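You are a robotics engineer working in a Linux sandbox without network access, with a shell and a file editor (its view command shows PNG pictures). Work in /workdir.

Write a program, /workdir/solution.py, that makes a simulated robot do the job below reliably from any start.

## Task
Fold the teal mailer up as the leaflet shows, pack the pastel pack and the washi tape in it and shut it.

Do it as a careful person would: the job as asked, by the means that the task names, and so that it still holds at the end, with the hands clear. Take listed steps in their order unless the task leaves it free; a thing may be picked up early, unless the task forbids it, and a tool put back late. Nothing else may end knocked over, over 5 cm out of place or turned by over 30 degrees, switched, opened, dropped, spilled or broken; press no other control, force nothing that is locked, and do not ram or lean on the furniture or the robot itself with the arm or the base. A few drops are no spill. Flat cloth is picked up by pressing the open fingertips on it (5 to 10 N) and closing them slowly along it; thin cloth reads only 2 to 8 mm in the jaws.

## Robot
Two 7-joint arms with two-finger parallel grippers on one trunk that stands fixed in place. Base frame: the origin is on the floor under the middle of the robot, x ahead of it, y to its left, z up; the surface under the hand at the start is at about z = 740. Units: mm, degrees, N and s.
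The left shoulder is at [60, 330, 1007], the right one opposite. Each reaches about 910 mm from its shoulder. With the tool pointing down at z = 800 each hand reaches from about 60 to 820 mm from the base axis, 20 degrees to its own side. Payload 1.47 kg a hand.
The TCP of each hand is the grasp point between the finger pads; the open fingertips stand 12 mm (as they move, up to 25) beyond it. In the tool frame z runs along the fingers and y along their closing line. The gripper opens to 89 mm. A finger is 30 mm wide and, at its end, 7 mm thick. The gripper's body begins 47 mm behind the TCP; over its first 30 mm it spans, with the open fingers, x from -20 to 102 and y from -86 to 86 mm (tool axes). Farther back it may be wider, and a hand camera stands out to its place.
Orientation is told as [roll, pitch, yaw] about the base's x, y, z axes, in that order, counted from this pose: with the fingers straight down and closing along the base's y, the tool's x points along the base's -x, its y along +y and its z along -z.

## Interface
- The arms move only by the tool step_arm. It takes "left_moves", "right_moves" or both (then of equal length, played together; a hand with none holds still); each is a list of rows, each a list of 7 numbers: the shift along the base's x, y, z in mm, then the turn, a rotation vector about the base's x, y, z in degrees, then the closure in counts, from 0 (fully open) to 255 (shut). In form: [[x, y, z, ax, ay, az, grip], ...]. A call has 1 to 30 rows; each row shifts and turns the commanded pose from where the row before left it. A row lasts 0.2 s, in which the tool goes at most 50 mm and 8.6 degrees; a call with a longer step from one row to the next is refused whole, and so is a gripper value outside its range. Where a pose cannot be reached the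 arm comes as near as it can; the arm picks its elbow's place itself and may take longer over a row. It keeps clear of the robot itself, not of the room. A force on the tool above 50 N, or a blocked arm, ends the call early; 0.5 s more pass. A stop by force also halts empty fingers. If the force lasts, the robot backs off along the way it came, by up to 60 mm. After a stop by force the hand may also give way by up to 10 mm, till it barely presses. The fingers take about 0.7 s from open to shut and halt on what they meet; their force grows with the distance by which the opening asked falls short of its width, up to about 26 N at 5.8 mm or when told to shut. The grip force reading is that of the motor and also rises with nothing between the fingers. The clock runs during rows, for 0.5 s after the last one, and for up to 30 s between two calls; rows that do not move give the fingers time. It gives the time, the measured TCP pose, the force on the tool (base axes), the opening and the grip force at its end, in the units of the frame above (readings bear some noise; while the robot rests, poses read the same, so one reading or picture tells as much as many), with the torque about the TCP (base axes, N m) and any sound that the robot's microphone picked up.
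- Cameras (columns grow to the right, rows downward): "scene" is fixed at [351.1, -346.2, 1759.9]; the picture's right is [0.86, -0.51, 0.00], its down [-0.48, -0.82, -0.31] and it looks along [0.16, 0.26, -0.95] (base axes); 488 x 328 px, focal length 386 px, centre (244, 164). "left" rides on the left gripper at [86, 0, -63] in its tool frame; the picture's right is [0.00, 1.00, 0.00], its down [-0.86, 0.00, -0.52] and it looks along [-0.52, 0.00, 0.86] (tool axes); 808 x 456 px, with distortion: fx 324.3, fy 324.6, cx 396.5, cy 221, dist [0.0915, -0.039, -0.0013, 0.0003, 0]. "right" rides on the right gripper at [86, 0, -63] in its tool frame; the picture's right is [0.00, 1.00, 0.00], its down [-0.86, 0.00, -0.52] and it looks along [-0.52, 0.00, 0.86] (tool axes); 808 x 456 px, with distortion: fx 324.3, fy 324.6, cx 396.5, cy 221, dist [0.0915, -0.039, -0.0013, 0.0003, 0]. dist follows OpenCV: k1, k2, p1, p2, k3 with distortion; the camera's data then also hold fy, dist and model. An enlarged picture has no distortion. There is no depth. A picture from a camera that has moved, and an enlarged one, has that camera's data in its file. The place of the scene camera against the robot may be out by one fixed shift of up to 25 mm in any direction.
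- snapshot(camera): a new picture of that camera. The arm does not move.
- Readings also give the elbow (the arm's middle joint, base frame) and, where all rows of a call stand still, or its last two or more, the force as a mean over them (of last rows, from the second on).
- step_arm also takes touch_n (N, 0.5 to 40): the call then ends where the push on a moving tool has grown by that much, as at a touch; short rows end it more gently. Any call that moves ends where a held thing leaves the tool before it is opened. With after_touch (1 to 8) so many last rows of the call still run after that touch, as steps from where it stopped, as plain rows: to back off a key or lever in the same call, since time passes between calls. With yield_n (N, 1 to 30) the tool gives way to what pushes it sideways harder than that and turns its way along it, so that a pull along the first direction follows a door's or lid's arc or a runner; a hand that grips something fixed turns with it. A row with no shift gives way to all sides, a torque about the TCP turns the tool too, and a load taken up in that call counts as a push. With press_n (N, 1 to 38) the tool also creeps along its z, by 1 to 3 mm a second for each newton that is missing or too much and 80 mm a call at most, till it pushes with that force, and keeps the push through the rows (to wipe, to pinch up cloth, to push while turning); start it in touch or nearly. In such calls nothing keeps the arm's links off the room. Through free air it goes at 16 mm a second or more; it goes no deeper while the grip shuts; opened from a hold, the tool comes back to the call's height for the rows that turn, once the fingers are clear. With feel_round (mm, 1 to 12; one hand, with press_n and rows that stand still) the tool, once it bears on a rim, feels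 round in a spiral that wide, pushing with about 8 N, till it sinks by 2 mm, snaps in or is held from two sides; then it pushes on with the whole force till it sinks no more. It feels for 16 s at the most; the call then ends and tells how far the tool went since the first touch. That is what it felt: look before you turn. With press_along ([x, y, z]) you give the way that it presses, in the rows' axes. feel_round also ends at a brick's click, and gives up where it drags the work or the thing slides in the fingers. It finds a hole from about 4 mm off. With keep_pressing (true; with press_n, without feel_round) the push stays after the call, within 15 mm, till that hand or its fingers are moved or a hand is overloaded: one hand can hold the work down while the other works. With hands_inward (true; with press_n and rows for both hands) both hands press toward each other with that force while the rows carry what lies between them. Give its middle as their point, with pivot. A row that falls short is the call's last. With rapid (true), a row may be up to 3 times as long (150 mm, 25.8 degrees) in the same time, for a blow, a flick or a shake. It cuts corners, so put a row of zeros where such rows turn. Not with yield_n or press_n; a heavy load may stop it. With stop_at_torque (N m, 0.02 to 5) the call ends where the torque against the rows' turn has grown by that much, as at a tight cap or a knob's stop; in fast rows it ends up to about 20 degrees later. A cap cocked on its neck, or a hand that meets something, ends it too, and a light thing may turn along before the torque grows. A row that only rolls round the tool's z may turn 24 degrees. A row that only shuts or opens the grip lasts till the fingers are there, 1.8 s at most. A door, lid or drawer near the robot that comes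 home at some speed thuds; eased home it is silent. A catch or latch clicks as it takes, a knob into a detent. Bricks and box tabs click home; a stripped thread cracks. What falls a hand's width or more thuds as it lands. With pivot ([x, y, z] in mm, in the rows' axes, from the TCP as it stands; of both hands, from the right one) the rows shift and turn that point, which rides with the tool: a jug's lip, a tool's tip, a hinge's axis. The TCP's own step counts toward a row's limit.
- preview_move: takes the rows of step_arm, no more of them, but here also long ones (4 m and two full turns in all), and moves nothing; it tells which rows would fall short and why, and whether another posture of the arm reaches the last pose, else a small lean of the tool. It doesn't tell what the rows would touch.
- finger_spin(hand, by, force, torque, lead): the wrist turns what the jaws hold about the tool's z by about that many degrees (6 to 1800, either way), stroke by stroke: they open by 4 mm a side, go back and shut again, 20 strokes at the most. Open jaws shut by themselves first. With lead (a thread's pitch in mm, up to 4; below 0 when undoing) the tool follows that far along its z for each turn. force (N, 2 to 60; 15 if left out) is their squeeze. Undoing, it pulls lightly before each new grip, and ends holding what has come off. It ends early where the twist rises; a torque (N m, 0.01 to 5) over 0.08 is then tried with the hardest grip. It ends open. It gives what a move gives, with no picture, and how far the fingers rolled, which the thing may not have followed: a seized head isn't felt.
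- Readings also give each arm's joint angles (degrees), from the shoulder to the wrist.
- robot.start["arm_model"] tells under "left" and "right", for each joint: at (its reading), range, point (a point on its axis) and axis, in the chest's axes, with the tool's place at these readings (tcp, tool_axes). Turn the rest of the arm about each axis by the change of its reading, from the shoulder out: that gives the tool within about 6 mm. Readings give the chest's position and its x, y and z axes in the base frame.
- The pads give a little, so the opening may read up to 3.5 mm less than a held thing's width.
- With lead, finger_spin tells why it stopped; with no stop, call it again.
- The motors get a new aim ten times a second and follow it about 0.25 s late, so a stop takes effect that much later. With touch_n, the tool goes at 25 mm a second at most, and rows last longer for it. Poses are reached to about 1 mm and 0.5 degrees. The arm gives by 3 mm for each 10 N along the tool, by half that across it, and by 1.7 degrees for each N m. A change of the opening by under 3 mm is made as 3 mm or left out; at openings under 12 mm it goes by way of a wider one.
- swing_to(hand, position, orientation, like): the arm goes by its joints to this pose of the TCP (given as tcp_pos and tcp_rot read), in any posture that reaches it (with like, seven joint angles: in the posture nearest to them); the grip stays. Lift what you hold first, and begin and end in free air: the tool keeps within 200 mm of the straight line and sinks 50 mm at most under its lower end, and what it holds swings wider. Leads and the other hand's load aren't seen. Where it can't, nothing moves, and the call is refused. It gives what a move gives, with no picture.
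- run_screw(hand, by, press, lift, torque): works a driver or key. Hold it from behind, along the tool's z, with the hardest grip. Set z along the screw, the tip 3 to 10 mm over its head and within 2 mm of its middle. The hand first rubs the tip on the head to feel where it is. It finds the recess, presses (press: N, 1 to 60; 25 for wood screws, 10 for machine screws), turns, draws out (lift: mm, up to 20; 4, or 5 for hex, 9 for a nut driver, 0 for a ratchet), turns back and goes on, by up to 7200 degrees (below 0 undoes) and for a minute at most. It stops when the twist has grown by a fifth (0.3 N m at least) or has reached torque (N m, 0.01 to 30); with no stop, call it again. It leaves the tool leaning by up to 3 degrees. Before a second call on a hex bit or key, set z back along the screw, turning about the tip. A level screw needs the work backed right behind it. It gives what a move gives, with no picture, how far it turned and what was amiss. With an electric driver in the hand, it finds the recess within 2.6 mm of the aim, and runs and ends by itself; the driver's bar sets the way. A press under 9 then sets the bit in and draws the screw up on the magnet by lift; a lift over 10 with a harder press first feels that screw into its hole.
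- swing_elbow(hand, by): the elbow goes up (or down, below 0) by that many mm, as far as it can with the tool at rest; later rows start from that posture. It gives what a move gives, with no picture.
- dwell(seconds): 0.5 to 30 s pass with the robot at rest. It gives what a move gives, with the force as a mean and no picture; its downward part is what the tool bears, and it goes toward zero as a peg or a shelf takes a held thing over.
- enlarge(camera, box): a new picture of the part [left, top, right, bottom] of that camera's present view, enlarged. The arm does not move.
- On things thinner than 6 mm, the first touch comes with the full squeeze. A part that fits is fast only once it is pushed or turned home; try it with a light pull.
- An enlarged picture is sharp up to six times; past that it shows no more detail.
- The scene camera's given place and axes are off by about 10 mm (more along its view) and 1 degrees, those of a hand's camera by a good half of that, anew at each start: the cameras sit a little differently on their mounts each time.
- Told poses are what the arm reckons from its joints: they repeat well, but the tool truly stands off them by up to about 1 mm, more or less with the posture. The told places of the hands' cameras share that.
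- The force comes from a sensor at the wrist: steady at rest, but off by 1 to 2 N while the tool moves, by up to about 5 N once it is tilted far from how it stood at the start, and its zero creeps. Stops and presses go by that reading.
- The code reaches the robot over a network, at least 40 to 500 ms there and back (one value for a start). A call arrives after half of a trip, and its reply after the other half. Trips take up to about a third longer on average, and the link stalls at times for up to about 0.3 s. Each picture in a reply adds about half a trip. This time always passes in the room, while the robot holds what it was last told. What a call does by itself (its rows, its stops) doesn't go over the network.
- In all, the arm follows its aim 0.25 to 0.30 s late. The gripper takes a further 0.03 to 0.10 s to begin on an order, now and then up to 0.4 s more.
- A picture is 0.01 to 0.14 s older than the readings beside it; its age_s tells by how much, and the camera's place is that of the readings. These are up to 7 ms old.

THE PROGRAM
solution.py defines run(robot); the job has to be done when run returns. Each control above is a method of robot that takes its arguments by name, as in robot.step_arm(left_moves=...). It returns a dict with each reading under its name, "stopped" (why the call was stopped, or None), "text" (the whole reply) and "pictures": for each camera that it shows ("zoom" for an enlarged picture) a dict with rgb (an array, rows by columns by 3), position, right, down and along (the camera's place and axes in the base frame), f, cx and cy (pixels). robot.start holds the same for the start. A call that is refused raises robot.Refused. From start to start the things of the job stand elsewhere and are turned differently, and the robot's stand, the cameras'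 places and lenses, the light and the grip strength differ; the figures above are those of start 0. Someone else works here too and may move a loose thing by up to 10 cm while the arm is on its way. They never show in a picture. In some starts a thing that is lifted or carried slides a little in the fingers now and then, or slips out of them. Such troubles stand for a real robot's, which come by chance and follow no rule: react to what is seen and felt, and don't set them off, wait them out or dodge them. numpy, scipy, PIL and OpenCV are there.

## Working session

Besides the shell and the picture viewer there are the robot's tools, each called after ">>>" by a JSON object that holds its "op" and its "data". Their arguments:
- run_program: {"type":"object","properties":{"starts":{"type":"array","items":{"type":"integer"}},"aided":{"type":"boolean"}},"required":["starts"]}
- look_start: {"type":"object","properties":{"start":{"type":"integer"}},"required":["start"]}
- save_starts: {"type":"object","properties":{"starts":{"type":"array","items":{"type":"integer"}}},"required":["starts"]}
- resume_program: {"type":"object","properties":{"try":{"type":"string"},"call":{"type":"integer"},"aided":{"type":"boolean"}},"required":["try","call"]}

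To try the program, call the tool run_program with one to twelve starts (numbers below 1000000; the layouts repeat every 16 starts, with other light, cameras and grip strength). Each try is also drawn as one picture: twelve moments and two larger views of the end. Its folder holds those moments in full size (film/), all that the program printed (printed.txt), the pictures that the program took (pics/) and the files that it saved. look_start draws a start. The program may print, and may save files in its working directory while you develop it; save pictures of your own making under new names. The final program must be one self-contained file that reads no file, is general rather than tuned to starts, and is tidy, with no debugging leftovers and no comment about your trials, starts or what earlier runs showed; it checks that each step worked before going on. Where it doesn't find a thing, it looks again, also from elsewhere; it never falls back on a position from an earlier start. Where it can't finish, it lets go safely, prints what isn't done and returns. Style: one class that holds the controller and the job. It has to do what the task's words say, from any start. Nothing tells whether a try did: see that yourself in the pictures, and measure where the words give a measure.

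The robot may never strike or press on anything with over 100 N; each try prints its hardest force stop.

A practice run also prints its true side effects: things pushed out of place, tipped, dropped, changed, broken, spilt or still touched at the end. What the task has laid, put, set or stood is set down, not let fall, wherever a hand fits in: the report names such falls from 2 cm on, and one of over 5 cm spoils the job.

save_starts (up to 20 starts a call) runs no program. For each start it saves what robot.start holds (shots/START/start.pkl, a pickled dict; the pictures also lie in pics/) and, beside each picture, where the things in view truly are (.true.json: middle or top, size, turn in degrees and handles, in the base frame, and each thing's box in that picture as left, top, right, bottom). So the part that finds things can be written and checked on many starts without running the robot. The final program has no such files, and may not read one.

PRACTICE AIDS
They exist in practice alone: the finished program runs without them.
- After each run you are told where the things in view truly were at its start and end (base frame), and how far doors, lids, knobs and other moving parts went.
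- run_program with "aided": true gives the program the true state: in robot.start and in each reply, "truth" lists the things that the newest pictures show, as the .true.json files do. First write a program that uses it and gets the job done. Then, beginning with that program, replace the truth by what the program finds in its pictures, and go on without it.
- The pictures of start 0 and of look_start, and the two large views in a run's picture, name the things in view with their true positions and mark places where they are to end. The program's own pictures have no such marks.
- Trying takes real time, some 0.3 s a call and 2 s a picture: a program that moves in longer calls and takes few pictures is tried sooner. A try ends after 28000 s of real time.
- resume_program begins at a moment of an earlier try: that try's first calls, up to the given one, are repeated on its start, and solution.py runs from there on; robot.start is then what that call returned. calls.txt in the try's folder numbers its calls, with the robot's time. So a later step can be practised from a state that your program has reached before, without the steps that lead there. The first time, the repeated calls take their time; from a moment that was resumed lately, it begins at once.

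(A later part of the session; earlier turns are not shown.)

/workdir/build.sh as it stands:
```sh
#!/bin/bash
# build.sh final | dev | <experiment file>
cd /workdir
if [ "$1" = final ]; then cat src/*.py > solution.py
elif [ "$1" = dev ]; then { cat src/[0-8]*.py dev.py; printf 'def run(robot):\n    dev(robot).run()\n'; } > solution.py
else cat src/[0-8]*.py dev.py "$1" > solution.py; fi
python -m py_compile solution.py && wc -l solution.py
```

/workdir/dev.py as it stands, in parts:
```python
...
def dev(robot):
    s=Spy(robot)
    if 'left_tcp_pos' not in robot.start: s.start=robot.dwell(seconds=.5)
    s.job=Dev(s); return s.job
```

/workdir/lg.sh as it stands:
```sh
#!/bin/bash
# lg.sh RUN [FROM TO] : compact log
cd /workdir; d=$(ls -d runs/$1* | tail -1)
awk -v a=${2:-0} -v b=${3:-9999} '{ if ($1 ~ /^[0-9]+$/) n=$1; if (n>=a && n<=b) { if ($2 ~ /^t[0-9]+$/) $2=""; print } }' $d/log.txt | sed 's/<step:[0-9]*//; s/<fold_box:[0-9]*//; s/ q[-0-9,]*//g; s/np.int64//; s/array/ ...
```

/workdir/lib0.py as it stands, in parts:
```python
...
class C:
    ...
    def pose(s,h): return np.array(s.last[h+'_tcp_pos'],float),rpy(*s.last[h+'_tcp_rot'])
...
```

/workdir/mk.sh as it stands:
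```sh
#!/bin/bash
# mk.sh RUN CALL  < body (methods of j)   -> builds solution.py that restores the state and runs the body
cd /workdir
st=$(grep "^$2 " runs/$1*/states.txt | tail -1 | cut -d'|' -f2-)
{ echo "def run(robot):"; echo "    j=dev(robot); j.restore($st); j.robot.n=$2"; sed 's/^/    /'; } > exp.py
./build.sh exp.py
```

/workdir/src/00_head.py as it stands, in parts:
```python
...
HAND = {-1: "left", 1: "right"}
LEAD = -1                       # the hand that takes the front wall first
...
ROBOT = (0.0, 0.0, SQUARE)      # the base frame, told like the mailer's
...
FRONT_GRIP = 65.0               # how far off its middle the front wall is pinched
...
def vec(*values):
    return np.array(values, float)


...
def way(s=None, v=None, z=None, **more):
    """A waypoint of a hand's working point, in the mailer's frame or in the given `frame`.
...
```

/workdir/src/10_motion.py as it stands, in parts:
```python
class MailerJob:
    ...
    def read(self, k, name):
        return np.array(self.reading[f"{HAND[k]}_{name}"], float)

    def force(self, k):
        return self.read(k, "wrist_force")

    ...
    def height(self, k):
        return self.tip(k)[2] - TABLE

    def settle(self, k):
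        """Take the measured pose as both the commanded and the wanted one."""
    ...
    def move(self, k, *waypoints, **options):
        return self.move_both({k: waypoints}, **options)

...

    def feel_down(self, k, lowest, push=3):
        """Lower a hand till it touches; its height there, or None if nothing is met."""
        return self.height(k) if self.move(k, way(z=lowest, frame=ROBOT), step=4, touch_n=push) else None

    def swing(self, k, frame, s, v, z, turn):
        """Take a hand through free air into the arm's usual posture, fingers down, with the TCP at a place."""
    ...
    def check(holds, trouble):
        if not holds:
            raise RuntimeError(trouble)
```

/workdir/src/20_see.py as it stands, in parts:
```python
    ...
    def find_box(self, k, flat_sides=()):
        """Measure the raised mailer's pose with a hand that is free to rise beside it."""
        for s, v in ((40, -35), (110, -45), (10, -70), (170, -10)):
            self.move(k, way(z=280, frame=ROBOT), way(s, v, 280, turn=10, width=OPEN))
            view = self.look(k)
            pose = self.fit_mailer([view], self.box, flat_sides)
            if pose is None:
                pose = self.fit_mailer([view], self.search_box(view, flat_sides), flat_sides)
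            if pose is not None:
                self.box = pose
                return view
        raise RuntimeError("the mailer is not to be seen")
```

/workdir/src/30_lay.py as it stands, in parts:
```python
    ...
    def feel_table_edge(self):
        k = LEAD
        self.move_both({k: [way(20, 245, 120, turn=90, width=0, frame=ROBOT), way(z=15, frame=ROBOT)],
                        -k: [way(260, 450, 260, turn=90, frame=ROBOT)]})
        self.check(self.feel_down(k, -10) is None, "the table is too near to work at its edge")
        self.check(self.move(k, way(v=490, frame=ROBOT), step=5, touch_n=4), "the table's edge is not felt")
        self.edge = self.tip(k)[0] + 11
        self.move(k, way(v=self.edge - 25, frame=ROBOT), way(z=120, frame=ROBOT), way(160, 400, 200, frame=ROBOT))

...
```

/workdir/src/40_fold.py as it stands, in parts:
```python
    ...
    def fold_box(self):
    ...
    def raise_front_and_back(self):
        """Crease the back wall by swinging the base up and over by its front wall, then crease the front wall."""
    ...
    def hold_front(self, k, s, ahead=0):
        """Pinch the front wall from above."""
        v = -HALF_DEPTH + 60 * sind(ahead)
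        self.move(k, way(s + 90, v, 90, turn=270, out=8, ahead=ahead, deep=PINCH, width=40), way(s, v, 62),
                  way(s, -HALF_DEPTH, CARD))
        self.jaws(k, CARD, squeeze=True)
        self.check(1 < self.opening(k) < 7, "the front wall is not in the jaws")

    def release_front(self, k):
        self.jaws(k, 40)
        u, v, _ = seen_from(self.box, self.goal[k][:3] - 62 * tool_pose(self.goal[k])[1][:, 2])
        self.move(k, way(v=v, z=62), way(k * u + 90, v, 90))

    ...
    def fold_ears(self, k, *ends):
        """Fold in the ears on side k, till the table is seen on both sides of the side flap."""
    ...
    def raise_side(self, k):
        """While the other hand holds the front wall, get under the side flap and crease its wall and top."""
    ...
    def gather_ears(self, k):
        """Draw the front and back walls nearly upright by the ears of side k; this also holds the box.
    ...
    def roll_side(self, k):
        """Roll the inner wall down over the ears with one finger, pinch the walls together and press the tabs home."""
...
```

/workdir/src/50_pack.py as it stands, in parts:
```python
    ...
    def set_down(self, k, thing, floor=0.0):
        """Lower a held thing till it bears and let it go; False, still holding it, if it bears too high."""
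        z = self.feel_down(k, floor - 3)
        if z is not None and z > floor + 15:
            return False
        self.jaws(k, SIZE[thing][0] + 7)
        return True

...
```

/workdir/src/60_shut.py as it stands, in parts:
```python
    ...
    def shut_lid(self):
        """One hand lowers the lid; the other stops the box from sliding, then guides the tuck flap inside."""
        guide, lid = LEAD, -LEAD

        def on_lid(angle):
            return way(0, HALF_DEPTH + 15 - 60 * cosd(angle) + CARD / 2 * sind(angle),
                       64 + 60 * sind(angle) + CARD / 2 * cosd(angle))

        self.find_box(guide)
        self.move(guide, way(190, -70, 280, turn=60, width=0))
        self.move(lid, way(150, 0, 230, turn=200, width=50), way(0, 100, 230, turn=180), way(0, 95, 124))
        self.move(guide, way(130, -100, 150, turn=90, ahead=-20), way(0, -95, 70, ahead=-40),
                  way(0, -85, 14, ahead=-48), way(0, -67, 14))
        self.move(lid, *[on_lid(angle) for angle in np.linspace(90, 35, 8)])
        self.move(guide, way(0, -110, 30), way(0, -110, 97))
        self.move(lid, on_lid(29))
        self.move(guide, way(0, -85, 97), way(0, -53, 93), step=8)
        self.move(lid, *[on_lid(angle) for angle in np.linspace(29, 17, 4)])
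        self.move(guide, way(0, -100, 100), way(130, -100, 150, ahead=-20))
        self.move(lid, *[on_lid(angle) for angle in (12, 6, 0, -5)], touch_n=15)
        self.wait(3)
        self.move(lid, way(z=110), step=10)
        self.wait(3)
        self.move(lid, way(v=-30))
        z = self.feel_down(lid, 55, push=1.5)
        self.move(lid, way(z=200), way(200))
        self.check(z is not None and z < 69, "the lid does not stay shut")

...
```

```bash
cd /workdir && python - <<'E'
def sub(f,a,b):
    s=open(f).read(); assert s.count(a)==1,(f,a,s.count(a)); open(f,'w').write(s.replace(a,b))
sub('src/20_see.py','''        for s, v in ((40, -35), (110, -45), (10, -70), (170, -10)):''','''        for s, v in ((40, -35), (60, -50), (110, -45), (10, -70), (170, -10), (40, -35)):''')
sub('src/20_see.py','''            if pose is not None:
                self.box = pose
                return view
''','''            if pose is not None:
                shift, self.box = np.linalg.norm(pose[:2] - self.box[:2]), pose
                if shift < 15:
                    return view
''')
sub('src/20_see.py','''with a hand that is free to rise beside it."""''','''with a hand that is free to rise beside it; twice if it has moved."""''')
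sub('src/60_shut.py','''way(0, 100, 230, turn=180), way(0, 95, 124))
''','''way(0, 100, 230, turn=180))
        self.check(not self.move(lid, way(0, 95, 124), touch_n=8), "the hand does not get behind the lid")
''')
E
cat > exp.py <<'E'
def run(robot):
    j=dev(robot); real=j.lay_out; faults=[vec(-45,10,0)]
    def lo():
        real()
        if faults: j.box=j.box+faults.pop(0)
    j.lay_out=lo
    j.run()
E
./build.sh exp.py
```

```text
1156 solution.py
```

>>> {"op": "run_program", "data": {"starts": [75], "aided": true}}

```text
start 75: the program ran to its end; ended at 757 s after 328 calls; force stops 1, the hardest at 50 N; side effects: none; picture: runs/065_start75/film.png
truly, at the start (base frame, mm): teal mailer middle [552.0, 21.0, 741.0], turned -25.0 degrees; pastel pack middle [525.0, 309.0, 749.0], turned 105.0 degrees; teal mailer inside top [553.0, 25.0, 743.0], turned -25.0 degrees; washi tape middle [569.0, -293.0, 749.0], turned -125.0 degrees; teal mailer right front ear middle [623.0, -114.0, 741.0], turned to -0.0 degrees (shut 90.0, open 0.0); teal mailer front wall middle [512.0, -63.0, 741.0], turned to 0.0 degrees (shut 90.0, open 0.0); teal mailer left back ear middle [480.0, 156.0, 741.0], turned to 0.0 degrees (shut 90.0, open 0.0); teal mailer left inner wall middle [371.0, 106.0, 741.0], turned to 0.0 degrees (shut 90.0, open 0.0); teal mailer left lid wing middle [531.0, 236.0, 741.0], turned to 0.0 degrees (shut 90.0, open 0.0); teal mailer left wall top middle [402.0, 92.0, 741.0], turned to 0.0 degrees (shut 90.0, open 0.0); teal mailer left outer wall middle [434.0, 77.0, 741.0], turned to 0.0 degrees (shut 90.0, open 0.0); teal mailer right outer wall middle [669.0, -34.0, 741.0], turned to 0.0 degrees (shut 90.0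, open 0.0); teal mailer right wall top middle [701.0, -49.0, 741.0], turned to 0.0 degrees (shut 90.0, open 0.0); teal mailer left front ear middle [402.0, -10.0, 741.0], turned to -0.0 degrees (shut 90.0, open 0.0); teal mailer right inner wall middle [732.0, -64.0, 741.0], turned to 0.0 degrees (shut 90.0, open 0.0); teal mailer back wall middle [591.0, 106.0, 741.0], turned to -0.0 degrees (shut 90.0, open 0.0)
truly, at the end (base frame, mm): teal mailer middle [482.0, -46.0, 741.0], turned -91.0 degrees; pastel pack middle [484.0, 8.0, 752.0], turned 89.0 degrees; teal mailer inside top [486.0, -46.0, 743.0], turned -91.0 degrees; washi tape middle [473.0, -63.0, 752.0], turned -97.0 degrees; teal mailer left wall top middle [483.0, 49.0, 804.0], turned to 91.1 degrees (shut 90.0, open 0.0); teal mailer left lid wing middle [484.0, 42.0, 779.0], turned to 89.0 degrees (shut 90.0, open 0.0); teal mailer left outer wall middle [483.0, 53.0, 773.0], turned to 89.6 degrees (shut 90.0, open 0.0); teal mailer left inner wall middle [483.0, 46.0, 773.0], turned to 88.3 degrees (shut 90.0, open 0.0); teal mailer right wall top middle [481.0, -141.0, 805.0], turned to 84.5 degrees (shut 90.0, open 0.0); teal mailer front wall middle [420.0, -45.0, 773.0], turned to 89.4 degrees (shut 90.0, open 0.0); teal mailer tuck flap middle [423.0, -45.0, 772.0], turned to 88.1 degrees (shut 90.0, open 0.0); teal mailer lid middle [483.0, -46.0, 802.0], turned to 91.5 degrees (shut 90.0, open 0.0); teal mailer right outer wall middle [481.0, -144.0, 773.0], turned to 89.6 degrees (shut 90.0, open 0.0); teal mailer right lid wing middle [481.0, -133.0, 779.0], turned to 90.1 degrees (shut 90.0, open 0.0); teal mailer right inner wall middle [481.0, -137.0, 774.0], turned to 94.8 degrees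 (shut 90.0, open 0.0); teal mailer back wall middle [543.0, -47.0, 773.0], turned to 90.7 degrees (shut 90.0, open 0.0)
truly, parts that move: teal mailer right front ear turns from 90 (shut) to 0 (open) degrees: -0 at the start, -0.1 to 153.9 on the way, 89.5 at the end; teal mailer front wall turns from 90 (shut) to 0 (open) degrees: 0 at the start, -29.4 to 120.5 on the way, 89.4 at the end; teal mailer left back ear turns from 90 (shut) to 0 (open) degrees: 0 at the start, 0 to 149.4 on the way, 89.5 at the end; teal mailer left inner wall turns from 90 (shut) to 0 (open) degrees: 0 at the start, 0 to 109 on the way, 88.3 at the end; teal mailer left lid wing turns from 90 (shut) to 0 (open) degrees: 0 at the start, -0.3 to 151.7 on the way, 89 at the end; teal mailer left wall top turns from 90 (shut) to 0 (open) degrees: 0 at the start, 0 to 99.2 on the way, 91.1 at the end; teal mailer left outer wall turns from 90 (shut) to 0 (open) degrees: 0 at the start, -2.1 to 90.6 on the way, 89.6 at the end; teal mailer right outer wall turns from 90 (shut) to 0 (open) degrees: 0 at the start, -0.6 to 90.4 on the way, 89.6 at the end
Trying again: stopped in row 5 (right hand): the force on the tool passed its limit at 50 N (the readings are from after the stop); the commanded pose is now the measured one.
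Trying again: the front wall is not in the jaws.
The mailer is folded, packed and shut.
```

```bash
cd /workdir && ./lg.sh 065 | grep -n "take_blank\|LET\|let_go\|note fit\|note ear\|note crease" | cut -c1-170 | head -60
```

```text
5: note fit [552.3 21.8 -25.3] err [ 0.3 0.8 -0.3]
41: note fit [552.9 21.8 -25.2] err [ 0.9 0.8 -0.2]
48: note fit [486.6 -49.5 -84.3] err [ 0.6 0.5 -0.3]
50: note fit [486.7 -50.1 -84.2] err [ 0.7 -0.1 -0.2]
54: note LET GO stopped in row 5 (right hand): the force on the tool passed its limit at 50 N (the readings are from after the stop); the commanded pose is now the measur
55:58 jaws:312<let_go:339 L 171,91,-0 F-1.2,0.4,1.8 w9.4 | d-0,-1,0
56:59 let_go:342<let_go:1135 L 172,91,279 F-0.2,0.2,-0.4 w10.1 | d-0,-1,0
57:60 let_go:343<let_go:1135 L 314,-25,280 F-0.2,-0.0,0.2 w10.1 | d-0,-1,0
58:61 jaws:312<let_go:339 R 172,-92,-0 F0.7,-0.7,3.1 w9.4 | d-0,-1,0
59:62 let_go:342<let_go:1135 R 171,-92,280 F-0.4,0.0,0.8 w10.1 | d-0,-1,0
60:63 let_go:343<let_go:1135 R 203,-77,280 F0.3,-0.2,0.6 w10.1 | d-0,-1,0
65: note fit [486.7 -49.3 -84.4] err [ 0.7 0.7 -0.4]
71: note fit [486.8 -49.9 -84.3] err [ 0.8 0.1 -0.3]
78: note fit [476.5 -42.4 -88.8] err [0.5 0.6 0.2]
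85: note fit [446.8 -40.8 -90.3] err [-0.2 1.2 -0.3]
86:93 take_blank:734<attempt:349 L 65,-158,24 F-1.3,0.7,0.1 w59.8 R 115,99,59 F0.2,-0.4,0.2 w88.9 | d11,45,0
87:94 hold_down:769<take_blank:736 R 115,100,18 F0.3,0.3,0.5 w88.9 | d11,45,0
88:95 hold_down:771<take_blank:736 R 116,99,2 F1.0,-2.2,23.7 w89.2 | d11,45,0
89:96 take_blank:737<attempt:349 L 65,-118,-15 F-1.2,0.5,-0.1 w59.8 R 116,99,2 F0.9,-2.0,23.3 w89.2 | d11,45,0
90:97 take_blank:738<attempt:349 L 65,-31,132 F-1.3,0.7,0.0 w60.5 R 116,99,2 F1.0,-2.3,23.6 w89.2 | d11,45,0
91:98 take_blank:739<attempt:349 L 65,-10,102 F-1.4,0.7,-0.2 w0.0 R 116,99,2 F1.0,-2.1,23.5 w89.2 | d11,45,0
92:99 jaws:312<take_blank:740 L 64,-9,102 F-1.2,0.8,-0.4 w0.0 R 116,99,2 F1.0,-2.1,23.5 w89.2 | d11,45,0
93: note LET GO the front wall is not in the jaws
94:100 jaws:312<let_go:339 L 65,-9,102 F-1.2,0.7,-0.3 w10.1 R 116,99,2 F1.1,-2.0,23.4 w89.2 | d11,45,0
95:101 let_go:342<let_go:1135 L 65,-49,280 F-0.1,-0.1,0.3 w10.1 R 116,99,2 F1.2,-2.4,24.3 w89.2 | d11,45,0
96:102 let_go:343<let_go:1135 L 291,29,280 F0.1,-0.1,0.1 w10.1 R 115,99,2 F1.5,-1.5,23.6 w89.2 | d11,45,0
97:103 jaws:312<let_go:339 R 115,99,2 F1.6,-1.5,23.5 w89.2 | d11,45,0
98:104 let_go:342<let_go:1135 R 118,92,266 F0.6,0.2,-0.1 w88.9 | d11,44,0
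99:105 let_go:343<let_go:1135 R 231,22,267 F0.1,0.1,0.4 w88.9 | d11,44,0
104: note fit [445.7 -41.2 -90.5] err [-0.3 0.8 -0.5]
110: note fit [445.2 -40.6 -90.4] err [-0.8 1.4 -0.4]
117: note fit [466.3 -41.8 -91.3] err [-0.7 1.2 -0.3]
124: note fit [446.3 -42.8 -90.2] err [-0.7 1.2 -0.2]
125:135 take_blank:734<attempt:353 L 65,-157,24 F-1.1,0.4,0.1 w60.5 R 115,100,60 F0.5,0.3,0.6 w88.9 | d1,-0,0
126:136 hold_down:769<take_blank:736 R 115,100,18 F-0.2,-0.5,0.7 w88.9 | d1,-0,0
127:137 hold_down:771<take_blank:736 R 113,100,1 F-1.6,2.2,15.4 w89.6 | d1,-0,0
128:138 take_blank:737<attempt:353 L 64,-117,-15 F-1.1,0.5,-0.1 w60.5 R 113,100,1 F-1.5,2.2,15.7 w89.6 | d1,-0,0
129:139 take_blank:738<attempt:353 L 65,-31,131 F-0.8,-1.5,-0.1 w60.9 R 113,101,1 F-2.0,2.7,15.4 w89.9 | d0,26,-1 tilt53 bw=52 fw=5
130:140 take_blank:739<attempt:353 L 64,-8,101 F-4.3,2.1,0.0 w3.1 R 112,100,1 F-2.2,2.0,16.4 w89.9 | d1,26,-1 tilt54 fw=1
131:141 jaws:312<take_blank:740 L 64,-8,101 F-4.3,2.3,-0.2 w3.1 R 112,100,1 F-2.1,1.8,16.5 w89.9 | d1,26,-1 tilt54
151: note crease 1.51
157: note crease 0.78
160: note ear -1.0
161: note ear -1.0
172: note crease 1.05
178: note crease 0.86
181: note ear -0.91
182: note ear -1.0
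211: note fit [482.7 -44.3 -90.1] err [ 0.7 0.7 -0.1]
237: note fit [482.8 -44. -90.5] err [ 0.8 1. -0.5]
255: note fit [483.1 -44.3 -90.5] err [ 1.1 0.7 -0.5]
266: note fit [482.9 -44.2 -90.4] err [ 0.9 0.8 -0.4]
284: note fit [481.7 -45.1 -90.4] err [-0.3 -0.1 -0.4]
291: note fit [483.2 -44.2 -90.4] err [ 1.2 0.8 -0.4]
301: note crease 3.08
308: note crease 3.64
320: note crease 1.85
326: note fit [483.6 -44.5 -90.7] err [ 0.6 0.5 -0.7]
```

```bash
cd /workdir && W=260 ./lg.sh 065 36 84; grep "^5[3-7] " runs/065*/log.txt | cut -c1-200; sed -n 55,58p runs/065*/calls.txt | cut -c1-1500
```

```text
36 jaws:312<pick:908 R 149,-278,4 F0.1,-0.2,0.5 w47.2 | d0,-1,0
37 set_aside:937<attempt:349 R 166,-323,17 F-0.2,0.0,0.2 w47.2 | d0,-1,0 tape@166,-323,22/-101/0
38 feel_down:319<set_down:918 R 167,-322,4 F0.2,-0.1,0.8 w47.2 | d0,-1,0 tape@167,-322,9/-101/0
39 jaws:312<set_down:921 R 167,-322,5 F0.1,0.2,0.3 w53.9 | d0,-1,0
40 set_aside:939<attempt:349 R 166,-322,129 F0.2,0.1,0.5 w53.9 | d0,-1,0
41 slide_blank:607<lay_out:558 L 172,91,171 F-0.2,-0.1,0.0 w0.0 R 172,-91,170 F0.2,0.3,1.0 w0.0 | d0,-1,0
 note fit [552.9 21.8 -25.2] err [ 0.9 0.8 -0.2]
44 slide_blank:613<lay_out:558 L 173,92,12 F-0.2,0.1,-0.1 w0.0 R 172,-91,12 F0.1,-0.2,0.3 w0.0 | d-0,-1,0
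45 feel_down:319<slide_blank:614 L 173,92,-0 F0.1,-0.2,0.6 w0.0 | d-0,-1,0
46 feel_down:319<slide_blank:614 R 172,-92,0 F-0.2,-0.1,0.8 w0.0 | d-0,-1,0
47 slide_blank:616<lay_out:558 L 161,79,-0 F0.3,-0.1,0.2 w0.0 R 160,-80,-0 F1.1,-0.6,2.3 w0.0 | d-0,-1,0
48 slide_blank:617<lay_out:558 L 42,87,-0 F1.0,1.0,1.8 w0.0 R -46,-271,3 F4.1,-1.2,9.5 w0.0 | d-29,-93,-59
49 slide_blank:619<lay_out:558 L 164,82,170 F0.0,-0.1,-0.1 w0.0 R 164,-83,169 F0.5,-0.4,0.4 w0.0 | d7,14,6
 note fit [486.6 -49.5 -84.3] err [ 0.6 0.5 -0.3]
52 slide_blank:607<lay_out:558 L 171,91,171 F0.3,-0.2,0.4 w0.0 R 171,-92,170 F-0.1,0.1,0.6 w0.0 | d0,-1,0
 note fit [486.7 -50.1 -84.2] err [ 0.7 -0.1 -0.2]
55 slide_blank:613<lay_out:558 L 172,91,12 F-0.0,0.1,-0.2 w0.0 R 170,-91,12 F0.2,0.2,0.5 w0.0 | d-0,-1,0
56 feel_down:319<slide_blank:614 L 171,91,-0 F0.2,-0.3,0.8 w0.0 | d-0,-1,0
57 feel_down:319<slide_blank:614 R 172,-92,-0 F-0.0,-0.1,1.0 w0.0 | d-0,-1,0 #stopped in row 5 (right hand): the force on the tool passed its limit at 50 N (the readings are from after the
 note LET GO stopped in row 5 (right hand): the force on the tool passed its limit at 50 N (the readings are from after the stop); the commanded pose is now the measured one
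58 jaws:312<let_go:339 L 171,91,-0 F-1.2,0.4,1.8 w9.4 | d-0,-1,0
59 let_go:342<let_go:1135 L 172,91,279 F-0.2,0.2,-0.4 w10.1 | d-0,-1,0
60 let_go:343<let_go:1135 L 314,-25,280 F-0.2,-0.0,0.2 w10.1 | d-0,-1,0
61 jaws:312<let_go:339 R 172,-92,-0 F0.7,-0.7,3.1 w9.4 | d-0,-1,0
62 let_go:342<let_go:1135 R 171,-92,280 F-0.4,0.0,0.8 w10.1 | d-0,-1,0
63 let_go:343<let_go:1135 R 203,-77,280 F0.3,-0.2,0.6 w10.1 | d-0,-1,0
64 swing:324<overview:505 L 225,-34,325 F-0.1,0.1,0.3 w10.1 | d-0,-1,0
65 swing:324<overview:505 R 114,-69,325 F0.1,-0.0,0.6 w10.1 | d-0,-1,0
68 find_blank:517<lay_out:550 L 170,-21,260 F-0.2,0.1,0.3 w10.1 R 158,-55,259 F0.2,-0.3,0.7 w10.1 | d-0,-1,0
71 find_blank:517<lay_out:550 L 164,38,260 F0.2,0.0,-0.1 w10.1 R 165,5,260 F0.4,-0.3,0.7 w10.1 | d-0,-1,0
 note fit [486.7 -49.3 -84.4] err [ 0.7 0.7 -0.4]
 note likeness pastel pack 0.96
 note likeness pastel pack 0.88
 note likeness washi tape 0.52
 note likeness washi tape 0.79
74 slide_blank:607<lay_out:558 L 173,91,170 F-0.0,0.1,0.3 w0.0 R 173,-92,170 F0.4,-0.0,0.5 w0.0 | d1,-1,0
 note fit [486.8 -49.9 -84.3] err [ 0.8 0.1 -0.3]
77 slide_blank:613<lay_out:558 L 173,92,12 F-0.3,0.3,0.2 w0.0 R 172,-93,12 F0.2,-0.3,0.3 w0.0 | d0,-1,0
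78 feel_down:319<slide_blank:614 L 173,92,-0 F0.3,0.2,0.8 w0.0 | d0,-1,0
79 feel_down:319<slide_blank:614 R 172,-93,-0 F0.3,-0.4,1.0 w0.0 | d0,-1,0
80 slide_blank:616<lay_out:558 L 161,81,-0 F0.5,0.9,2.1 w0.0 R 160,-79,-0 F0.7,-0.8,3.2 w0.0 | d0,-1,0
81 slide_blank:617<lay_out:558 L 161,81,-0 F1.8,-1.8,4.4 w0.0 R 144,-108,0 F1.4,0.8,2.8 w0.0 | d-9,-10,-5
82 slide_blank:619<lay_out:558 L 164,82,169 F-0.1,-0.4,-0.4 w0.0 R 164,-82,170 F0.3,-0.1,0.5 w0.0 | d0,4,1
 note fit [476.5 -42.4 -88.8] err [0.5 0.6 0.2]
55 t120 slide_blank:613<lay_out:558 L 172,91,12 F-0.0,0.1,-0.2 w0.0 q30,-9,39,22 R 170,-91,12 F0.2,0.2,0.5 w0.0 q127,-113,28,24 | d-0,-1,0
56 t122 feel_down:319<slide_blank:614 L 171,91,-0 F0.2,-0.3,0.8 w0.0 q30,-9,37,22 | d-0,-1,0
57 t124 feel_down:319<slide_blank:614 R 172,-92,-0 F-0.0,-0.1,1.0 w0.0 q131,-119,26,29 | d-0,-1,0 #stopped in row 5 (right hand): the force on the tool passed its limit at 50 N (the readings are from 
55 119.8 s step_arm
56 121.9 s step_arm
57 123.7 s step_arm
58 125.0 s step_arm
```

```bash
cd /workdir && cat > exp.py <<'E'
def run(robot):
    j=dev(robot); j.robot.n=56
    for k in HAND: j.grip[k]['width']=0; j.goal[k][3]=-k*180; j.settle(k)
    for step in (4,4,4,4,5,5,5,2,2,2):
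        try: r=j.move(1,way(z=-10,frame=ROBOT),step=step,touch_n=3); print(step,r,j.reading['stopped'][:90])
        except RuntimeError as e: print(step,'STOP',str(e)[:90])
        j.move(1,way(z=11+np.random.rand()*3,frame=ROBOT))
    for step in (4,2):
      for t in (8,12,16,24,32):
        try: r=j.move(1,way(z=-1.5,frame=ROBOT),way(),way(),step=step,touch_n=t); print(step,t,r,j.force(1))
        except RuntimeError as e: print(step,t,'STOP',str(e)[:90])
        j.move(1,way(z=11+np.random.rand()*3,frame=ROBOT))
E
sed -i 's/,way(),way(),/,way(frame=ROBOT),way(frame=ROBOT),/' exp.py; ./build.sh exp.py
```

```text
1161 solution.py
```

>>> {"op": "resume_program", "data": {"try": "065_start75", "call": 56, "aided": true}}

```text
start 75: the program ran to its end; ended at 189 s after 40 calls; force stops 4, the hardest at 50 N; side effects: none; picture: runs/066_start75/film.png
truly, at the start (base frame, mm): teal mailer middle [552.0, 21.0, 741.0], turned -25.0 degrees; pastel pack middle [525.0, 309.0, 749.0], turned 105.0 degrees; teal mailer inside top [553.0, 25.0, 743.0], turned -25.0 degrees; washi tape middle [569.0, -293.0, 749.0], turned -125.0 degrees; teal mailer right front ear middle [623.0, -114.0, 741.0], turned to -0.0 degrees (shut 90.0, open 0.0); teal mailer front wall middle [512.0, -63.0, 741.0], turned to 0.0 degrees (shut 90.0, open 0.0); teal mailer left back ear middle [480.0, 156.0, 741.0], turned to 0.0 degrees (shut 90.0, open 0.0); teal mailer left inner wall middle [371.0, 106.0, 741.0], turned to 0.0 degrees (shut 90.0, open 0.0); teal mailer left lid wing middle [531.0, 236.0, 741.0], turned to 0.0 degrees (shut 90.0, open 0.0); teal mailer left wall top middle [402.0, 92.0, 741.0], turned to 0.0 degrees (shut 90.0, open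 0.0); teal mailer left outer wall middle [434.0, 77.0, 741.0], turned to 0.0 degrees (shut 90.0, open 0.0); teal mailer right outer wall middle [669.0, -34.0, 741.0], turned to 0.0 degrees (shut 90.0, open 0.0); teal mailer right wall top middle [701.0, -49.0, 741.0], turned to 0.0 degrees (shut 90.0, open 0.0); teal mailer left front ear middle [402.0, -10.0, 741.0], turned to -0.0 degrees (shut 90.0, open 0.0); teal mailer right inner wall middle [732.0, -64.0, 741.0], turned to 0.0 degrees (shut 90.0, open 0.0); teal mailer back wall middle [591.0, 106.0, 741.0], turned to -0.0 degrees (shut 90.0, open 0.0)
truly, at the end (base frame, mm): teal mailer middle [486.0, -50.0, 742.0], turned -84.0 degrees; pastel pack middle [503.0, 329.0, 749.0], turned 105.0 degrees; teal mailer inside top [490.0, -50.0, 743.0], turned -84.0 degrees; washi tape middle [566.0, -341.0, 749.0], turned -126.0 degrees; teal mailer left back ear middle [565.0, 81.0, 742.0], turned to 0.3 degrees (shut 90.0, open 0.0); teal mailer right front ear middle [408.0, -181.0, 742.0], turned to -0.0 degrees (shut 90.0, open 0.0); teal mailer left wall top middle [470.0, 114.0, 742.0], turned to 0.0 degrees (shut 90.0, open 0.0); teal mailer left inner wall middle [466.0, 148.0, 742.0], turned to 0.0 degrees (shut 90.0, open 0.0); teal mailer right wall top middle [503.0, -214.0, 742.0], turned to 0.0 degrees (shut 90.0, open 0.0); teal mailer left outer wall middle [473.0, 79.0, 742.0], turned to -0.0 degrees (shut 90.0, open 0.0); teal mailer right inner wall middle [507.0, -248.0, 742.0], turned to 0.0 degrees (shut 90.0, open 0.0); teal mailer right outer wall middle [500.0, -179.0, 742.0], turned to 0.0 degrees (shut 90.0, open 0.0); teal mailer left lid wing middle [660.0, 79.0, 742.0], turned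 to 0.1 degrees (shut 90.0, open 0.0); teal mailer back wall middle [579.0, -41.0, 742.0], turned to 0.0 degrees (shut 90.0, open 0.0); teal mailer front wall middle [394.0, -59.0, 742.0], turned to -0.1 degrees (shut 90.0, open 0.0); teal mailer left front ear middle [383.0, 62.0, 742.0], turned to 0.0 degrees (shut 90.0, open 0.0)
truly, parts that move: teal mailer right front ear turns from 90 (shut) to 0 (open) degrees: -0 at the start, -0.1 to -0 on the way, -0 at the end; teal mailer front wall turns from 90 (shut) to 0 (open) degrees: 0 at the start, -0.1 to 0 on the way, -0.1 at the end; teal mailer left back ear turns from 90 (shut) to 0 (open) degrees: 0 at the start, 0 to 0.3 on the way, 0.3 at the end; teal mailer left inner wall turns from 90 (shut) to 0 (open) degrees: 0 at the start, 0 to 0 on the way, 0 at the end; teal mailer left lid wing turns from 90 (shut) to 0 (open) degrees: 0 at the start, 0 to 0.1 on the way, 0.1 at the end; teal mailer left wall top turns from 90 (shut) to 0 (open) degrees: 0 at the start, 0 to 0 on the way, 0 at the end; teal mailer left outer wall turns from 90 (shut) to 0 (open) degrees: 0 at the start, 0 to 0 on the way, -0 at the end; teal mailer right outer wall turns from 90 (shut) to 0 (open) degrees: 0 at the start, 0 to 0 on the way, 0 at the end
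4 STOP stopped in row 5 (right hand): the force on the tool passed its limit at 50 N (the reading
4 True stopped in row 5 (right hand): the force on the tool changed by as much as was asked; the 
4 STOP stopped in row 5 (right hand): the force on the tool passed its limit at 50 N (the reading
4 True stopped in row 5 (right hand): the force on the tool changed by as much as was asked; the 
5 True stopped in row 5 (right hand): the force on the tool changed by as much as was asked; the 
5 STOP stopped in row 5 (right hand): the force on the tool passed its limit at 50 N (the reading
5 True stopped in row 5 (right hand): the force on the tool changed by as much as was asked; the 
2 True stopped in row 8 (right hand): the force on the tool changed by as much as was asked; the 
2 True stopped in row 9 (right hand): the force on the tool changed by as much as was asked; the 
2 True stopped in row 8 (right hand): the force on the tool changed by as much as was asked; the 
4 8 STOP stopped in row 5 (right hand): the force on the tool passed its limit at 50 N (the reading
4 12 False [-1.7 -1.8  5.7]
4 16 False [0.7 0.3 2.7]
4 24 False [-0.9 -0.9  3.8]
4 32 False [-0.5 -1.4  2.6]
2 8 False [ 0.2 -0.3  1.5]
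2 12 False [-1.3 -0.8  3.8]
2 16 False [0.  0.  0.9]
2 24 False [-1.1 -1.1  2.9]
2 32 False [-0.2  0.5  2. ]
```

```bash
cd /workdir && python - <<'E'
def sub(f,a,b):
    s=open(f).read(); assert s.count(a)==1,(f,a,s.count(a)); open(f,'w').write(s.replace(a,b))
sub('src/10_motion.py','''    def feel_down(self, k, lowest, push=3):
        """Lower a hand till it touches; its height there, or None if nothing is met."""
        return self.height(k) if self.move(k, way(z=lowest, frame=ROBOT), step=4, touch_n=push) else None
''','''    def feel_down(self, k, lowest, push=3, step=2):
        """Lower a hand gently till it touches; its height there, or None if nothing is met."""
        return self.height(k) if self.move(k, way(z=lowest, frame=ROBOT), step=step, touch_n=push) else None
''')
sub('src/30_lay.py','step=5, touch_n=4)','step=3, touch_n=4)')
sub('src/50_pack.py','z = self.feel_down(k, floor - 3)','z = self.feel_down(k, floor - 3, step=4)')
sub('src/60_shut.py','self.move(lid, way(v=-30))','self.move(lid, way(v=-30), way(z=85))')
E
./build.sh final; awk 'length>120{print FILENAME": "FNR": "length}' src/*.py; python -m pyflakes solution.py 2>&1 | head; cat src/40_fold.py | sed -n 1,30p; for r in runs/06[02]*; do grep -h "hold_down" $r/log.txt | tail -1 | cut -c1-90; done
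```

```text
1082 solution.py
src/20_see.py: 81: 121
src/30_lay.py: 37: 125
src/40_fold.py: 93: 122
src/50_pack.py: 30: 121
src/50_pack.py: 61: 121
python3.13: No module named pyflakes
    # ------------------------------------------------------------------ folding the box

    def fold_box(self):
        self.raise_front_and_back()
        self.fold_ears(-LEAD, 1, -1)
        self.hold_front(-LEAD, FRONT_GRIP, ahead=-10)
        self.release_front(LEAD)
        self.move(LEAD, way(230, -60, 200))
        self.swing(LEAD, self.box, 240, -80, 220, 180)
        self.fold_ears(LEAD, -1, 1)
        self.raise_side(LEAD)
        self.move(-LEAD, way(ahead=-15))
        self.release_front(-LEAD)
        self.gather_ears(-LEAD)
        self.roll_side(LEAD)
        self.move(-LEAD, way(z=100), way(220, 0, 150))
        self.find_box(LEAD, [-LEAD])
        self.swing(LEAD, self.box, 200, -60, 260, 270)
        self.hold_front(LEAD, 55)
        self.raise_side(-LEAD)
        self.roll_side(-LEAD)
        self.move(-LEAD, way(230, -20, 160))
        self.release_front(LEAD)

    @staticmethod
    def swung(angle, ahead, radius=BASE):
        """A waypoint of the hand that pinches the front wall, with the base swung up about the back crease."""
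        return way(FRONT_GRIP, HALF_DEPTH - radius * cosd(angle), 1.5 + radius * sind(angle),
                   turn=270, ahead=ahead, deep=PINCH)

60 t138 hold_down:767<take_blank:732 R 114,99,1 F-1.2,-0.8,17.6 w89.6 q32,-13,33,10 | d1,-
60 t115 hold_down:767<take_blank:732 R 115,99,1 F-1.2,-0.4,18.1 w89.7 q37,-18,33,6 | d-0,0
49 t98 hold_down:767<take_blank:732 R 113,100,1 F-3.2,2.7,17.5 w89.7 q62,-45,41,-9 | d0,0,
36 t69 hold_down:767<take_blank:732 R 113,100,-0 F-3.2,2.0,16.0 w89.9 q27,-5,28,18 | d-1,-
36 t69 hold_down:767<take_blank:732 R 115,102,1 F-1.9,1.8,17.7 w89.6 q42,-20,29,8 | d-0,0,
49 t92 hold_down:767<take_blank:732 R 113,100,0 F-3.1,1.4,18.8 w90.0 q43,-21,29,8 | d-0,-0
73 t129 hold_down:767<take_blank:732 R 113,100,0 F-1.3,-0.4,18.0 w89.6 q34,-12,28,13 | d-0
49 t96 hold_down:767<take_blank:732 R 114,101,0 F-3.0,2.5,14.5 w89.5 q51,-38,45,-7 | d-0,-
50 t110 hold_down:767<take_blank:732 R 112,100,0 F-3.0,0.5,18.1 w89.9 q40,-17,29,10 | d-1,
72 t148 hold_down:767<take_blank:732 R 113,100,0 F-3.2,0.9,20.1 w89.7 q72,-50,38,-11 | d-2
```

```bash
cd /workdir && rm -rf src_bak066 && cp -r src src_bak066 && python - <<'E'
def sub(f,a,b):
    s=open(f).read(); assert s.count(a)==1,(f,a,s.count(a)); open(f,'w').write(s.replace(a,b))
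s=open('src/40_fold.py').read()
a=s.index('    def fold_box'); b=s.index('    @staticmethod')
s=s[:a]+'''    def fold_box(self):
        """The leaflet's steps 2 to 5. Each hand works on its own side while the other one holds the box."""
        a, b = LEAD, -LEAD
        self.raise_front_and_back()
        self.fold_ears(b, 1, -1)
        self.take_over(b)
        self.fold_ears(a, -1, 1)
        self.raise_side(a)
        self.swing(a, self.box, 200, -80, 240, 270)
        self.take_over(a)
        self.raise_side(b)
        self.move(a, way(ahead=-15))
        self.release_front(a)
        self.gather_ears(a)
        self.roll_side(b)
        self.swing(b, self.box, 200, -60, 260, 270)
        self.hold_front(b, 55)
        self.move(a, way(z=160), way(195, -5))
        self.roll_side(a)
        self.move(a, way(230, -20, 160))
        self.release_front(b)

    def take_over(self, k):
        """Take the front wall from the other hand, which goes to its side."""
        self.move(-k, way(ahead=-10))
        self.hold_front(k, FRONT_GRIP, ahead=-10)
        self.release_front(-k)
        self.move(-k, way(230, -60, 200))
        self.swing(-k, self.box, 240, -80, 220, 180)

'''+s[b:]
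open('src/40_fold.py','w').write(s)
E
./mk.sh 062_start64 54 <<'E'
j.raise_front_and_back=lambda:None
j.fold_box()
j.find_box(LEAD)
E
```

```text
1162 solution.py
```

>>> {"op": "resume_program", "data": {"try": "062_start64", "call": 54, "aided": true}}

```text
start 64: the program ran to its end; ended at 298 s after 91 calls; force stops 0; side effects: none; picture: runs/067_start64/film.png
truly, at the start (base frame, mm): teal mailer middle [539.0, 27.0, 741.0], turned -146.0 degrees; pastel pack middle [450.0, 292.0, 749.0], turned 127.0 degrees; teal mailer inside top [541.0, 24.0, 743.0], turned -146.0 degrees; washi tape middle [521.0, -371.0, 749.0], turned -74.0 degrees; teal mailer right lid wing middle [552.0, -189.0, 741.0], turned to 0.0 degrees (shut 90.0, open 0.0); teal mailer right back ear middle [489.0, -118.0, 741.0], turned to 0.0 degrees (shut 90.0, open 0.0); teal mailer front wall middle [487.0, 103.0, 741.0], turned to 0.0 degrees (shut 90.0, open 0.0); teal mailer right inner wall middle [374.0, -85.0, 741.0], turned to 0.0 degrees (shut 90.0, open 0.0); teal mailer right wall top middle [403.0, -66.0, 741.0], turned to 0.0 degrees (shut 90.0, open 0.0); teal mailer right front ear middle [386.0, 34.0, 741.0], turned to -0.0 degrees (shut 90.0, open 0.0); teal mailer right outer wall middle [431.0, -46.0, 741.0], turned to 0.0 degrees (shut 90.0, open 0.0); teal mailer lid middle [643.0, -126.0, 741.0], turned to 0.0 degrees (shut 90.0, open 0.0); teal mailer left front ear middle [588.0, 172.0, 741.0], turned to -0.0 degrees (shut 90.0, open 0.0); teal mailer back wall middle [591.0, -50.0, 741.0], turned to -0.0 degrees (shut 90.0, open 0.0); teal mailer tuck flap middle [692.0, -198.0, 741.0], turned to -0.0 degrees (shut 90.0,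 open 0.0); teal mailer left outer wall middle [646.0, 100.0, 741.0], turned to 0.0 degrees (shut 90.0, open 0.0)
truly, at the end (base frame, mm): teal mailer middle [479.0, -45.0, 741.0], turned -90.0 degrees; pastel pack middle [450.0, 292.0, 749.0], turned 127.0 degrees; teal mailer inside top [483.0, -45.0, 743.0], turned -90.0 degrees; washi tape middle [521.0, -371.0, 749.0], turned -74.0 degrees; teal mailer right wall top middle [479.0, -140.0, 805.0], turned to 89.4 degrees (shut 90.0, open 0.0); teal mailer tuck flap middle [546.0, -45.0, 952.0], turned to -0.0 degrees (shut 90.0, open 0.0); teal mailer right lid wing middle [543.0, -155.0, 865.0], turned to 0.1 degrees (shut 90.0, open 0.0); teal mailer right outer wall middle [479.0, -143.0, 773.0], turned to 89.6 degrees (shut 90.0, open 0.0); teal mailer right inner wall middle [479.0, -136.0, 774.0], turned to 89.9 degrees (shut 90.0, open 0.0); teal mailer lid middle [543.0, -45.0, 864.0], turned to -1.0 degrees (shut 90.0, open 0.0); teal mailer front wall middle [417.0, -45.0, 773.0], turned to 90.1 degrees (shut 90.0, open 0.0); teal mailer left lid wing middle [543.0, 66.0, 865.0], turned to -0.1 degrees (shut 90.0, open 0.0); teal mailer back wall middle [541.0, -45.0, 773.0], turned to 89.3 degrees (shut 90.0, open 0.0); teal mailer left wall top middle [479.0, 50.0, 805.0], turned to 83.5 degrees (shut 90.0, open 0.0); teal mailer left inner wall middle [479.0, 47.0, 774.0], turned to 95.8 degrees (shut 90.0, open 0.0); teal mailer left front ear middle [445.0, 50.0, 772.0], turned to 89.5 degrees (shut 90.0, open 0.0)
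truly, parts that move: teal mailer right lid wing turns from 90 (shut) to 0 (open) degrees: 0 at the start, 0 to 0.1 on the way, 0.1 at the end; teal mailer right back ear turns from 90 (shut) to 0 (open) degrees: 0 at the start, 0 to 150.6 on the way, 89.5 at the end; teal mailer front wall turns from 90 (shut) to 0 (open) degrees: 0 at the start, 0 to 90.1 on the way, 90.1 at the end; teal mailer right inner wall turns from 90 (shut) to 0 (open) degrees: 0 at the start, 0 to 109.5 on the way, 89.9 at the end; teal mailer right wall top turns from 90 (shut) to 0 (open) degrees: 0 at the start, 0 to 97.8 on the way, 89.4 at the end; teal mailer right front ear turns from 90 (shut) to 0 (open) degrees: -0 at the start, -0 to 155.4 on the way, 89.5 at the end; teal mailer right outer wall turns from 90 (shut) to 0 (open) degrees: 0 at the start, 0 to 90.5 on the way, 89.6 at the end; teal mailer lid turns from 90 (shut) to 0 (open) degrees: 0 at the start, -4.7 to 0 on the way, -1 at the end
```

```bash
cd /workdir && ./lg.sh 067 88 | grep -v "wait:"
```

```text
88 raise_side:836 R 64,-61,2 F1.0,0.6,1.6 w3.2 | d-1,1,-1 fw=89 liw=7 low=14 lwt=8
89 raise_side:837 L 104,1,86 F1.3,-0.3,1.1 w0.0 | d-0,1,0 liw=4 low=88 lwt=5
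90 raise_side:838 L 79,1,85 F3.9,-0.2,1.8 w0.0 | d2,1,-1 lbe=95 lfe=93 liw=12 low=90 lwt=34
92 raise_side:840 L 190,-1,150 F-0.3,-0.4,0.1 w0.0 | d-1,0,0 lfe=88 liw=1 low=48 lwt=16
93 swing:324 L 200,-80,216 F-0.2,0.1,0.5 w0.0 | d-1,0,0 lbe=87
94 take_over:722 R 65,-61,2 F-0.2,0.2,0.1 w2.9 | d-0,0,-1 fw=79
95 hold_front:785<take_over:723 L 64,-62,2 F-0.3,-0.2,0.3 w40.0 | d-0,0,-1
96 jaws:312<hold_front:787 L 64,-62,1 F0.3,-0.2,0.3 w3.2 | d-1,-1,0
97 jaws:312<release_front:791 R 65,-61,3 F0.0,0.3,0.2 w40.0 | d-1,0,0
98 release_front:793<take_over:724 R 163,-73,90 F0.0,0.2,-0.1 w40.0 | d-1,0,1
99 take_over:725 R 230,-59,200 F0.5,0.2,-0.1 w40.0 | d-1,0,1
100 swing:324<take_over:726 R 240,-79,158 F-0.7,-0.1,-0.2 w40.0 | d-1,0,1
101 raise_side:834 L 65,-62,67 F-0.1,-0.2,0.4 w2.9 | d-1,-10,0 tilt33 fw=58
102 raise_side:835 R 205,-51,14 F-0.5,-2.1,1.2 w0.0 | d-4,-5,2 tilt32 row=2
103 raise_side:836 L 64,-61,2 F0.4,0.8,1.5 w3.2 | d-2,1,0 fw=88 riw=6 row=13 rwt=7
104 raise_side:837 R 104,-0,87 F1.1,-0.1,-0.4 w0.0 | d-2,1,0 riw=4 row=86 rwt=5
105 raise_side:838 R 81,0,86 F4.4,0.2,0.9 w0.0 | d-4,2,1 rbe=94 rfe=92 riw=11 row=90 rwt=28
107 raise_side:840 R 190,-1,150 F0.3,-0.0,0.1 w0.0 | d-1,0,0 rfe=89 riw=1 row=48 rwt=12
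108 fold_box:709 L 64,-62,2 F-0.4,-0.4,0.3 w2.9 | d-2,0,1 fw=74
109 jaws:312<release_front:791 L 65,-62,3 F-0.3,-0.0,0.0 w40.0 | d-2,0,1 fw=68
110 release_front:793 L 162,-78,89 F0.0,-0.5,0.3 w40.0 | d-2,0,1 rbe=86
111 gather_ears:847 L 96,6,74 F-0.2,-0.6,0.4 w74.9 | d-2,0,1
112 gather_ears:849 L 95,7,67 F0.1,-0.2,2.9 w75.2 | d-2,0,1 bw=61
113 gather_ears:849 L 95,4,63 F-0.4,-0.3,4.2 w60.5 | d-2,0,1 bw=72 fw=75
114 gather_ears:849 L 95,3,60 F0.1,-0.1,4.3 w44.5 | d-2,0,1 bw=80 fw=79
115 gather_ears:849 L 96,3,56 F0.8,-0.7,5.9 w34.6 | d-2,0,1 bw=85 fw=83
116 gather_ears:849 L 95,4,54 F0.1,-0.6,8.7 w30.1 | d-2,0,1 bw=87 l=-4
117 roll_side:856 L 95,4,53 F0.1,-0.6,8.1 w30.1 R 96,-6,96 F0.8,-0.4,0.4 w60.2 | d-2,0,1 rbe=90 riw=4 row=90 rwt=18
118 roll_side:856 L 94,4,53 F0.0,-0.2,7.5 w30.1 R 44,-6,42 F0.0,0.7,2.5 w60.8 | d-3,0,1 fw=85 riw=19 rwt=97
119 roll_side:858 L 94,4,53 F-0.2,-0.0,7.1 w30.1 R 69,-6,16 F-1.7,0.3,0.0 w40.6 | d-3,0,1 riw=59
120 roll_side:860 L 95,4,53 F-0.2,-0.3,7.1 w30.4 R 80,-6,23 F-3.5,-0.5,0.7 w26.2 | d-0,0,1 riw=83 rwt=83
121 roll_side:864 L 95,4,53 F0.3,-0.5,7.4 w30.4 R 92,-7,25 F0.7,-1.9,-0.7 w9.6 | d-0,0,0 riw=110 rwt=71
122 roll_side:866 L 94,4,53 F-0.3,-0.3,6.7 w30.4 R 92,-4,14 F5.2,-3.3,15.4 w9.6 | d-0,1,1 riw=100 rwt=80 #heard: click, click
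123 jaws:312<roll_side:870 L 94,4,52 F-0.2,-0.3,6.6 w30.4 R 75,-3,15 F-0.6,0.1,0.4 w39.7 | d-0,1,1
124 roll_side:871 L 95,4,52 F-0.2,-0.2,6.2 w30.4 R 75,-6,90 F0.6,0.1,0.1 w39.7 | d-0,1,1
125 roll_side:872 L 95,4,52 F-0.1,-0.7,6.4 w30.4 R 86,-5,63 F-0.7,-4.0,13.5 w0.0 | d-0,1,1 riw=90 rwt=90
126 roll_side:873 L 94,4,52 F-0.7,-0.4,6.1 w30.4 R 89,-6,110 F-0.1,0.4,-0.1 w0.0 | d-0,1,0 low=45
127 swing:324 R 200,-60,235 F-0.1,0.0,0.2 w0.0 | d-0,1,0 fw=87 lbe=85
128 hold_front:785 L 95,4,52 F-0.4,-1.1,6.4 w30.4 R 55,-62,3 F-0.1,0.0,-0.3 w40.0 | d-0,1,1
129 jaws:312<hold_front:787 L 95,3,52 F-0.2,-1.1,6.1 w30.1 R 55,-61,2 F-1.1,1.3,0.1 w2.9 | d-0,0,0
130 fold_box:715 L 194,-5,160 F-0.0,0.0,0.2 w29.4 | d1,-1,0 fw=90 l=-2
131 roll_side:856 L 191,-3,161 F0.3,0.0,0.6 w59.5 | d1,-1,0
132 roll_side:856 L 42,-4,42 F-0.6,0.1,2.1 w60.2 | d-0,-1,0 lbe=90 liw=15 low=90 lwt=100
133 roll_side:858 L 67,-5,16 F-1.5,0.1,1.9 w40.3 | d-0,-1,0 liw=53
134 roll_side:860 L 80,-4,21 F-1.5,-0.1,0.2 w26.9 | d-0,-1,0 liw=82 lwt=83
135 roll_side:864 L 91,-4,24 F2.4,0.9,-1.1 w9.6 | d1,-1,0 liw=108 lwt=72
136 roll_side:866 L 90,-2,16 F4.8,-2.5,16.4 w9.6 | d2,-1,0 liw=100 lwt=80 #heard: click, click
137 jaws:312<roll_side:870 L 73,-2,17 F-0.2,-0.2,0.4 w39.7 | d1,-1,0
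138 roll_side:871 L 74,-5,91 F0.2,0.5,0.4 w39.7 | d1,-1,0
139 roll_side:872 L 85,-4,63 F-0.6,-2.7,11.8 w0.0 | d1,-1,0 liw=97 lwt=83
140 roll_side:873 L 88,-4,111 F0.2,-0.2,0.3 w0.0 | d1,-1,0
141 fold_box:717 L 229,-20,160 F-0.3,-0.0,0.3 w0.0 | d1,-1,0 bw=89
142 jaws:312<release_front:791 R 55,-62,3 F0.0,0.2,-0.1 w40.0 | d1,-1,0
143 release_front:793 R 154,-63,90 F0.1,0.1,-0.1 w40.0 | d1,-1,0
144 find_box:535 L 39,-35,280 F-0.1,-0.0,0.5 w89.0 | d1,-1,0
 note fit [477.2 -45.2 -89.5] err [-1.8 -0.2 0.5]
```

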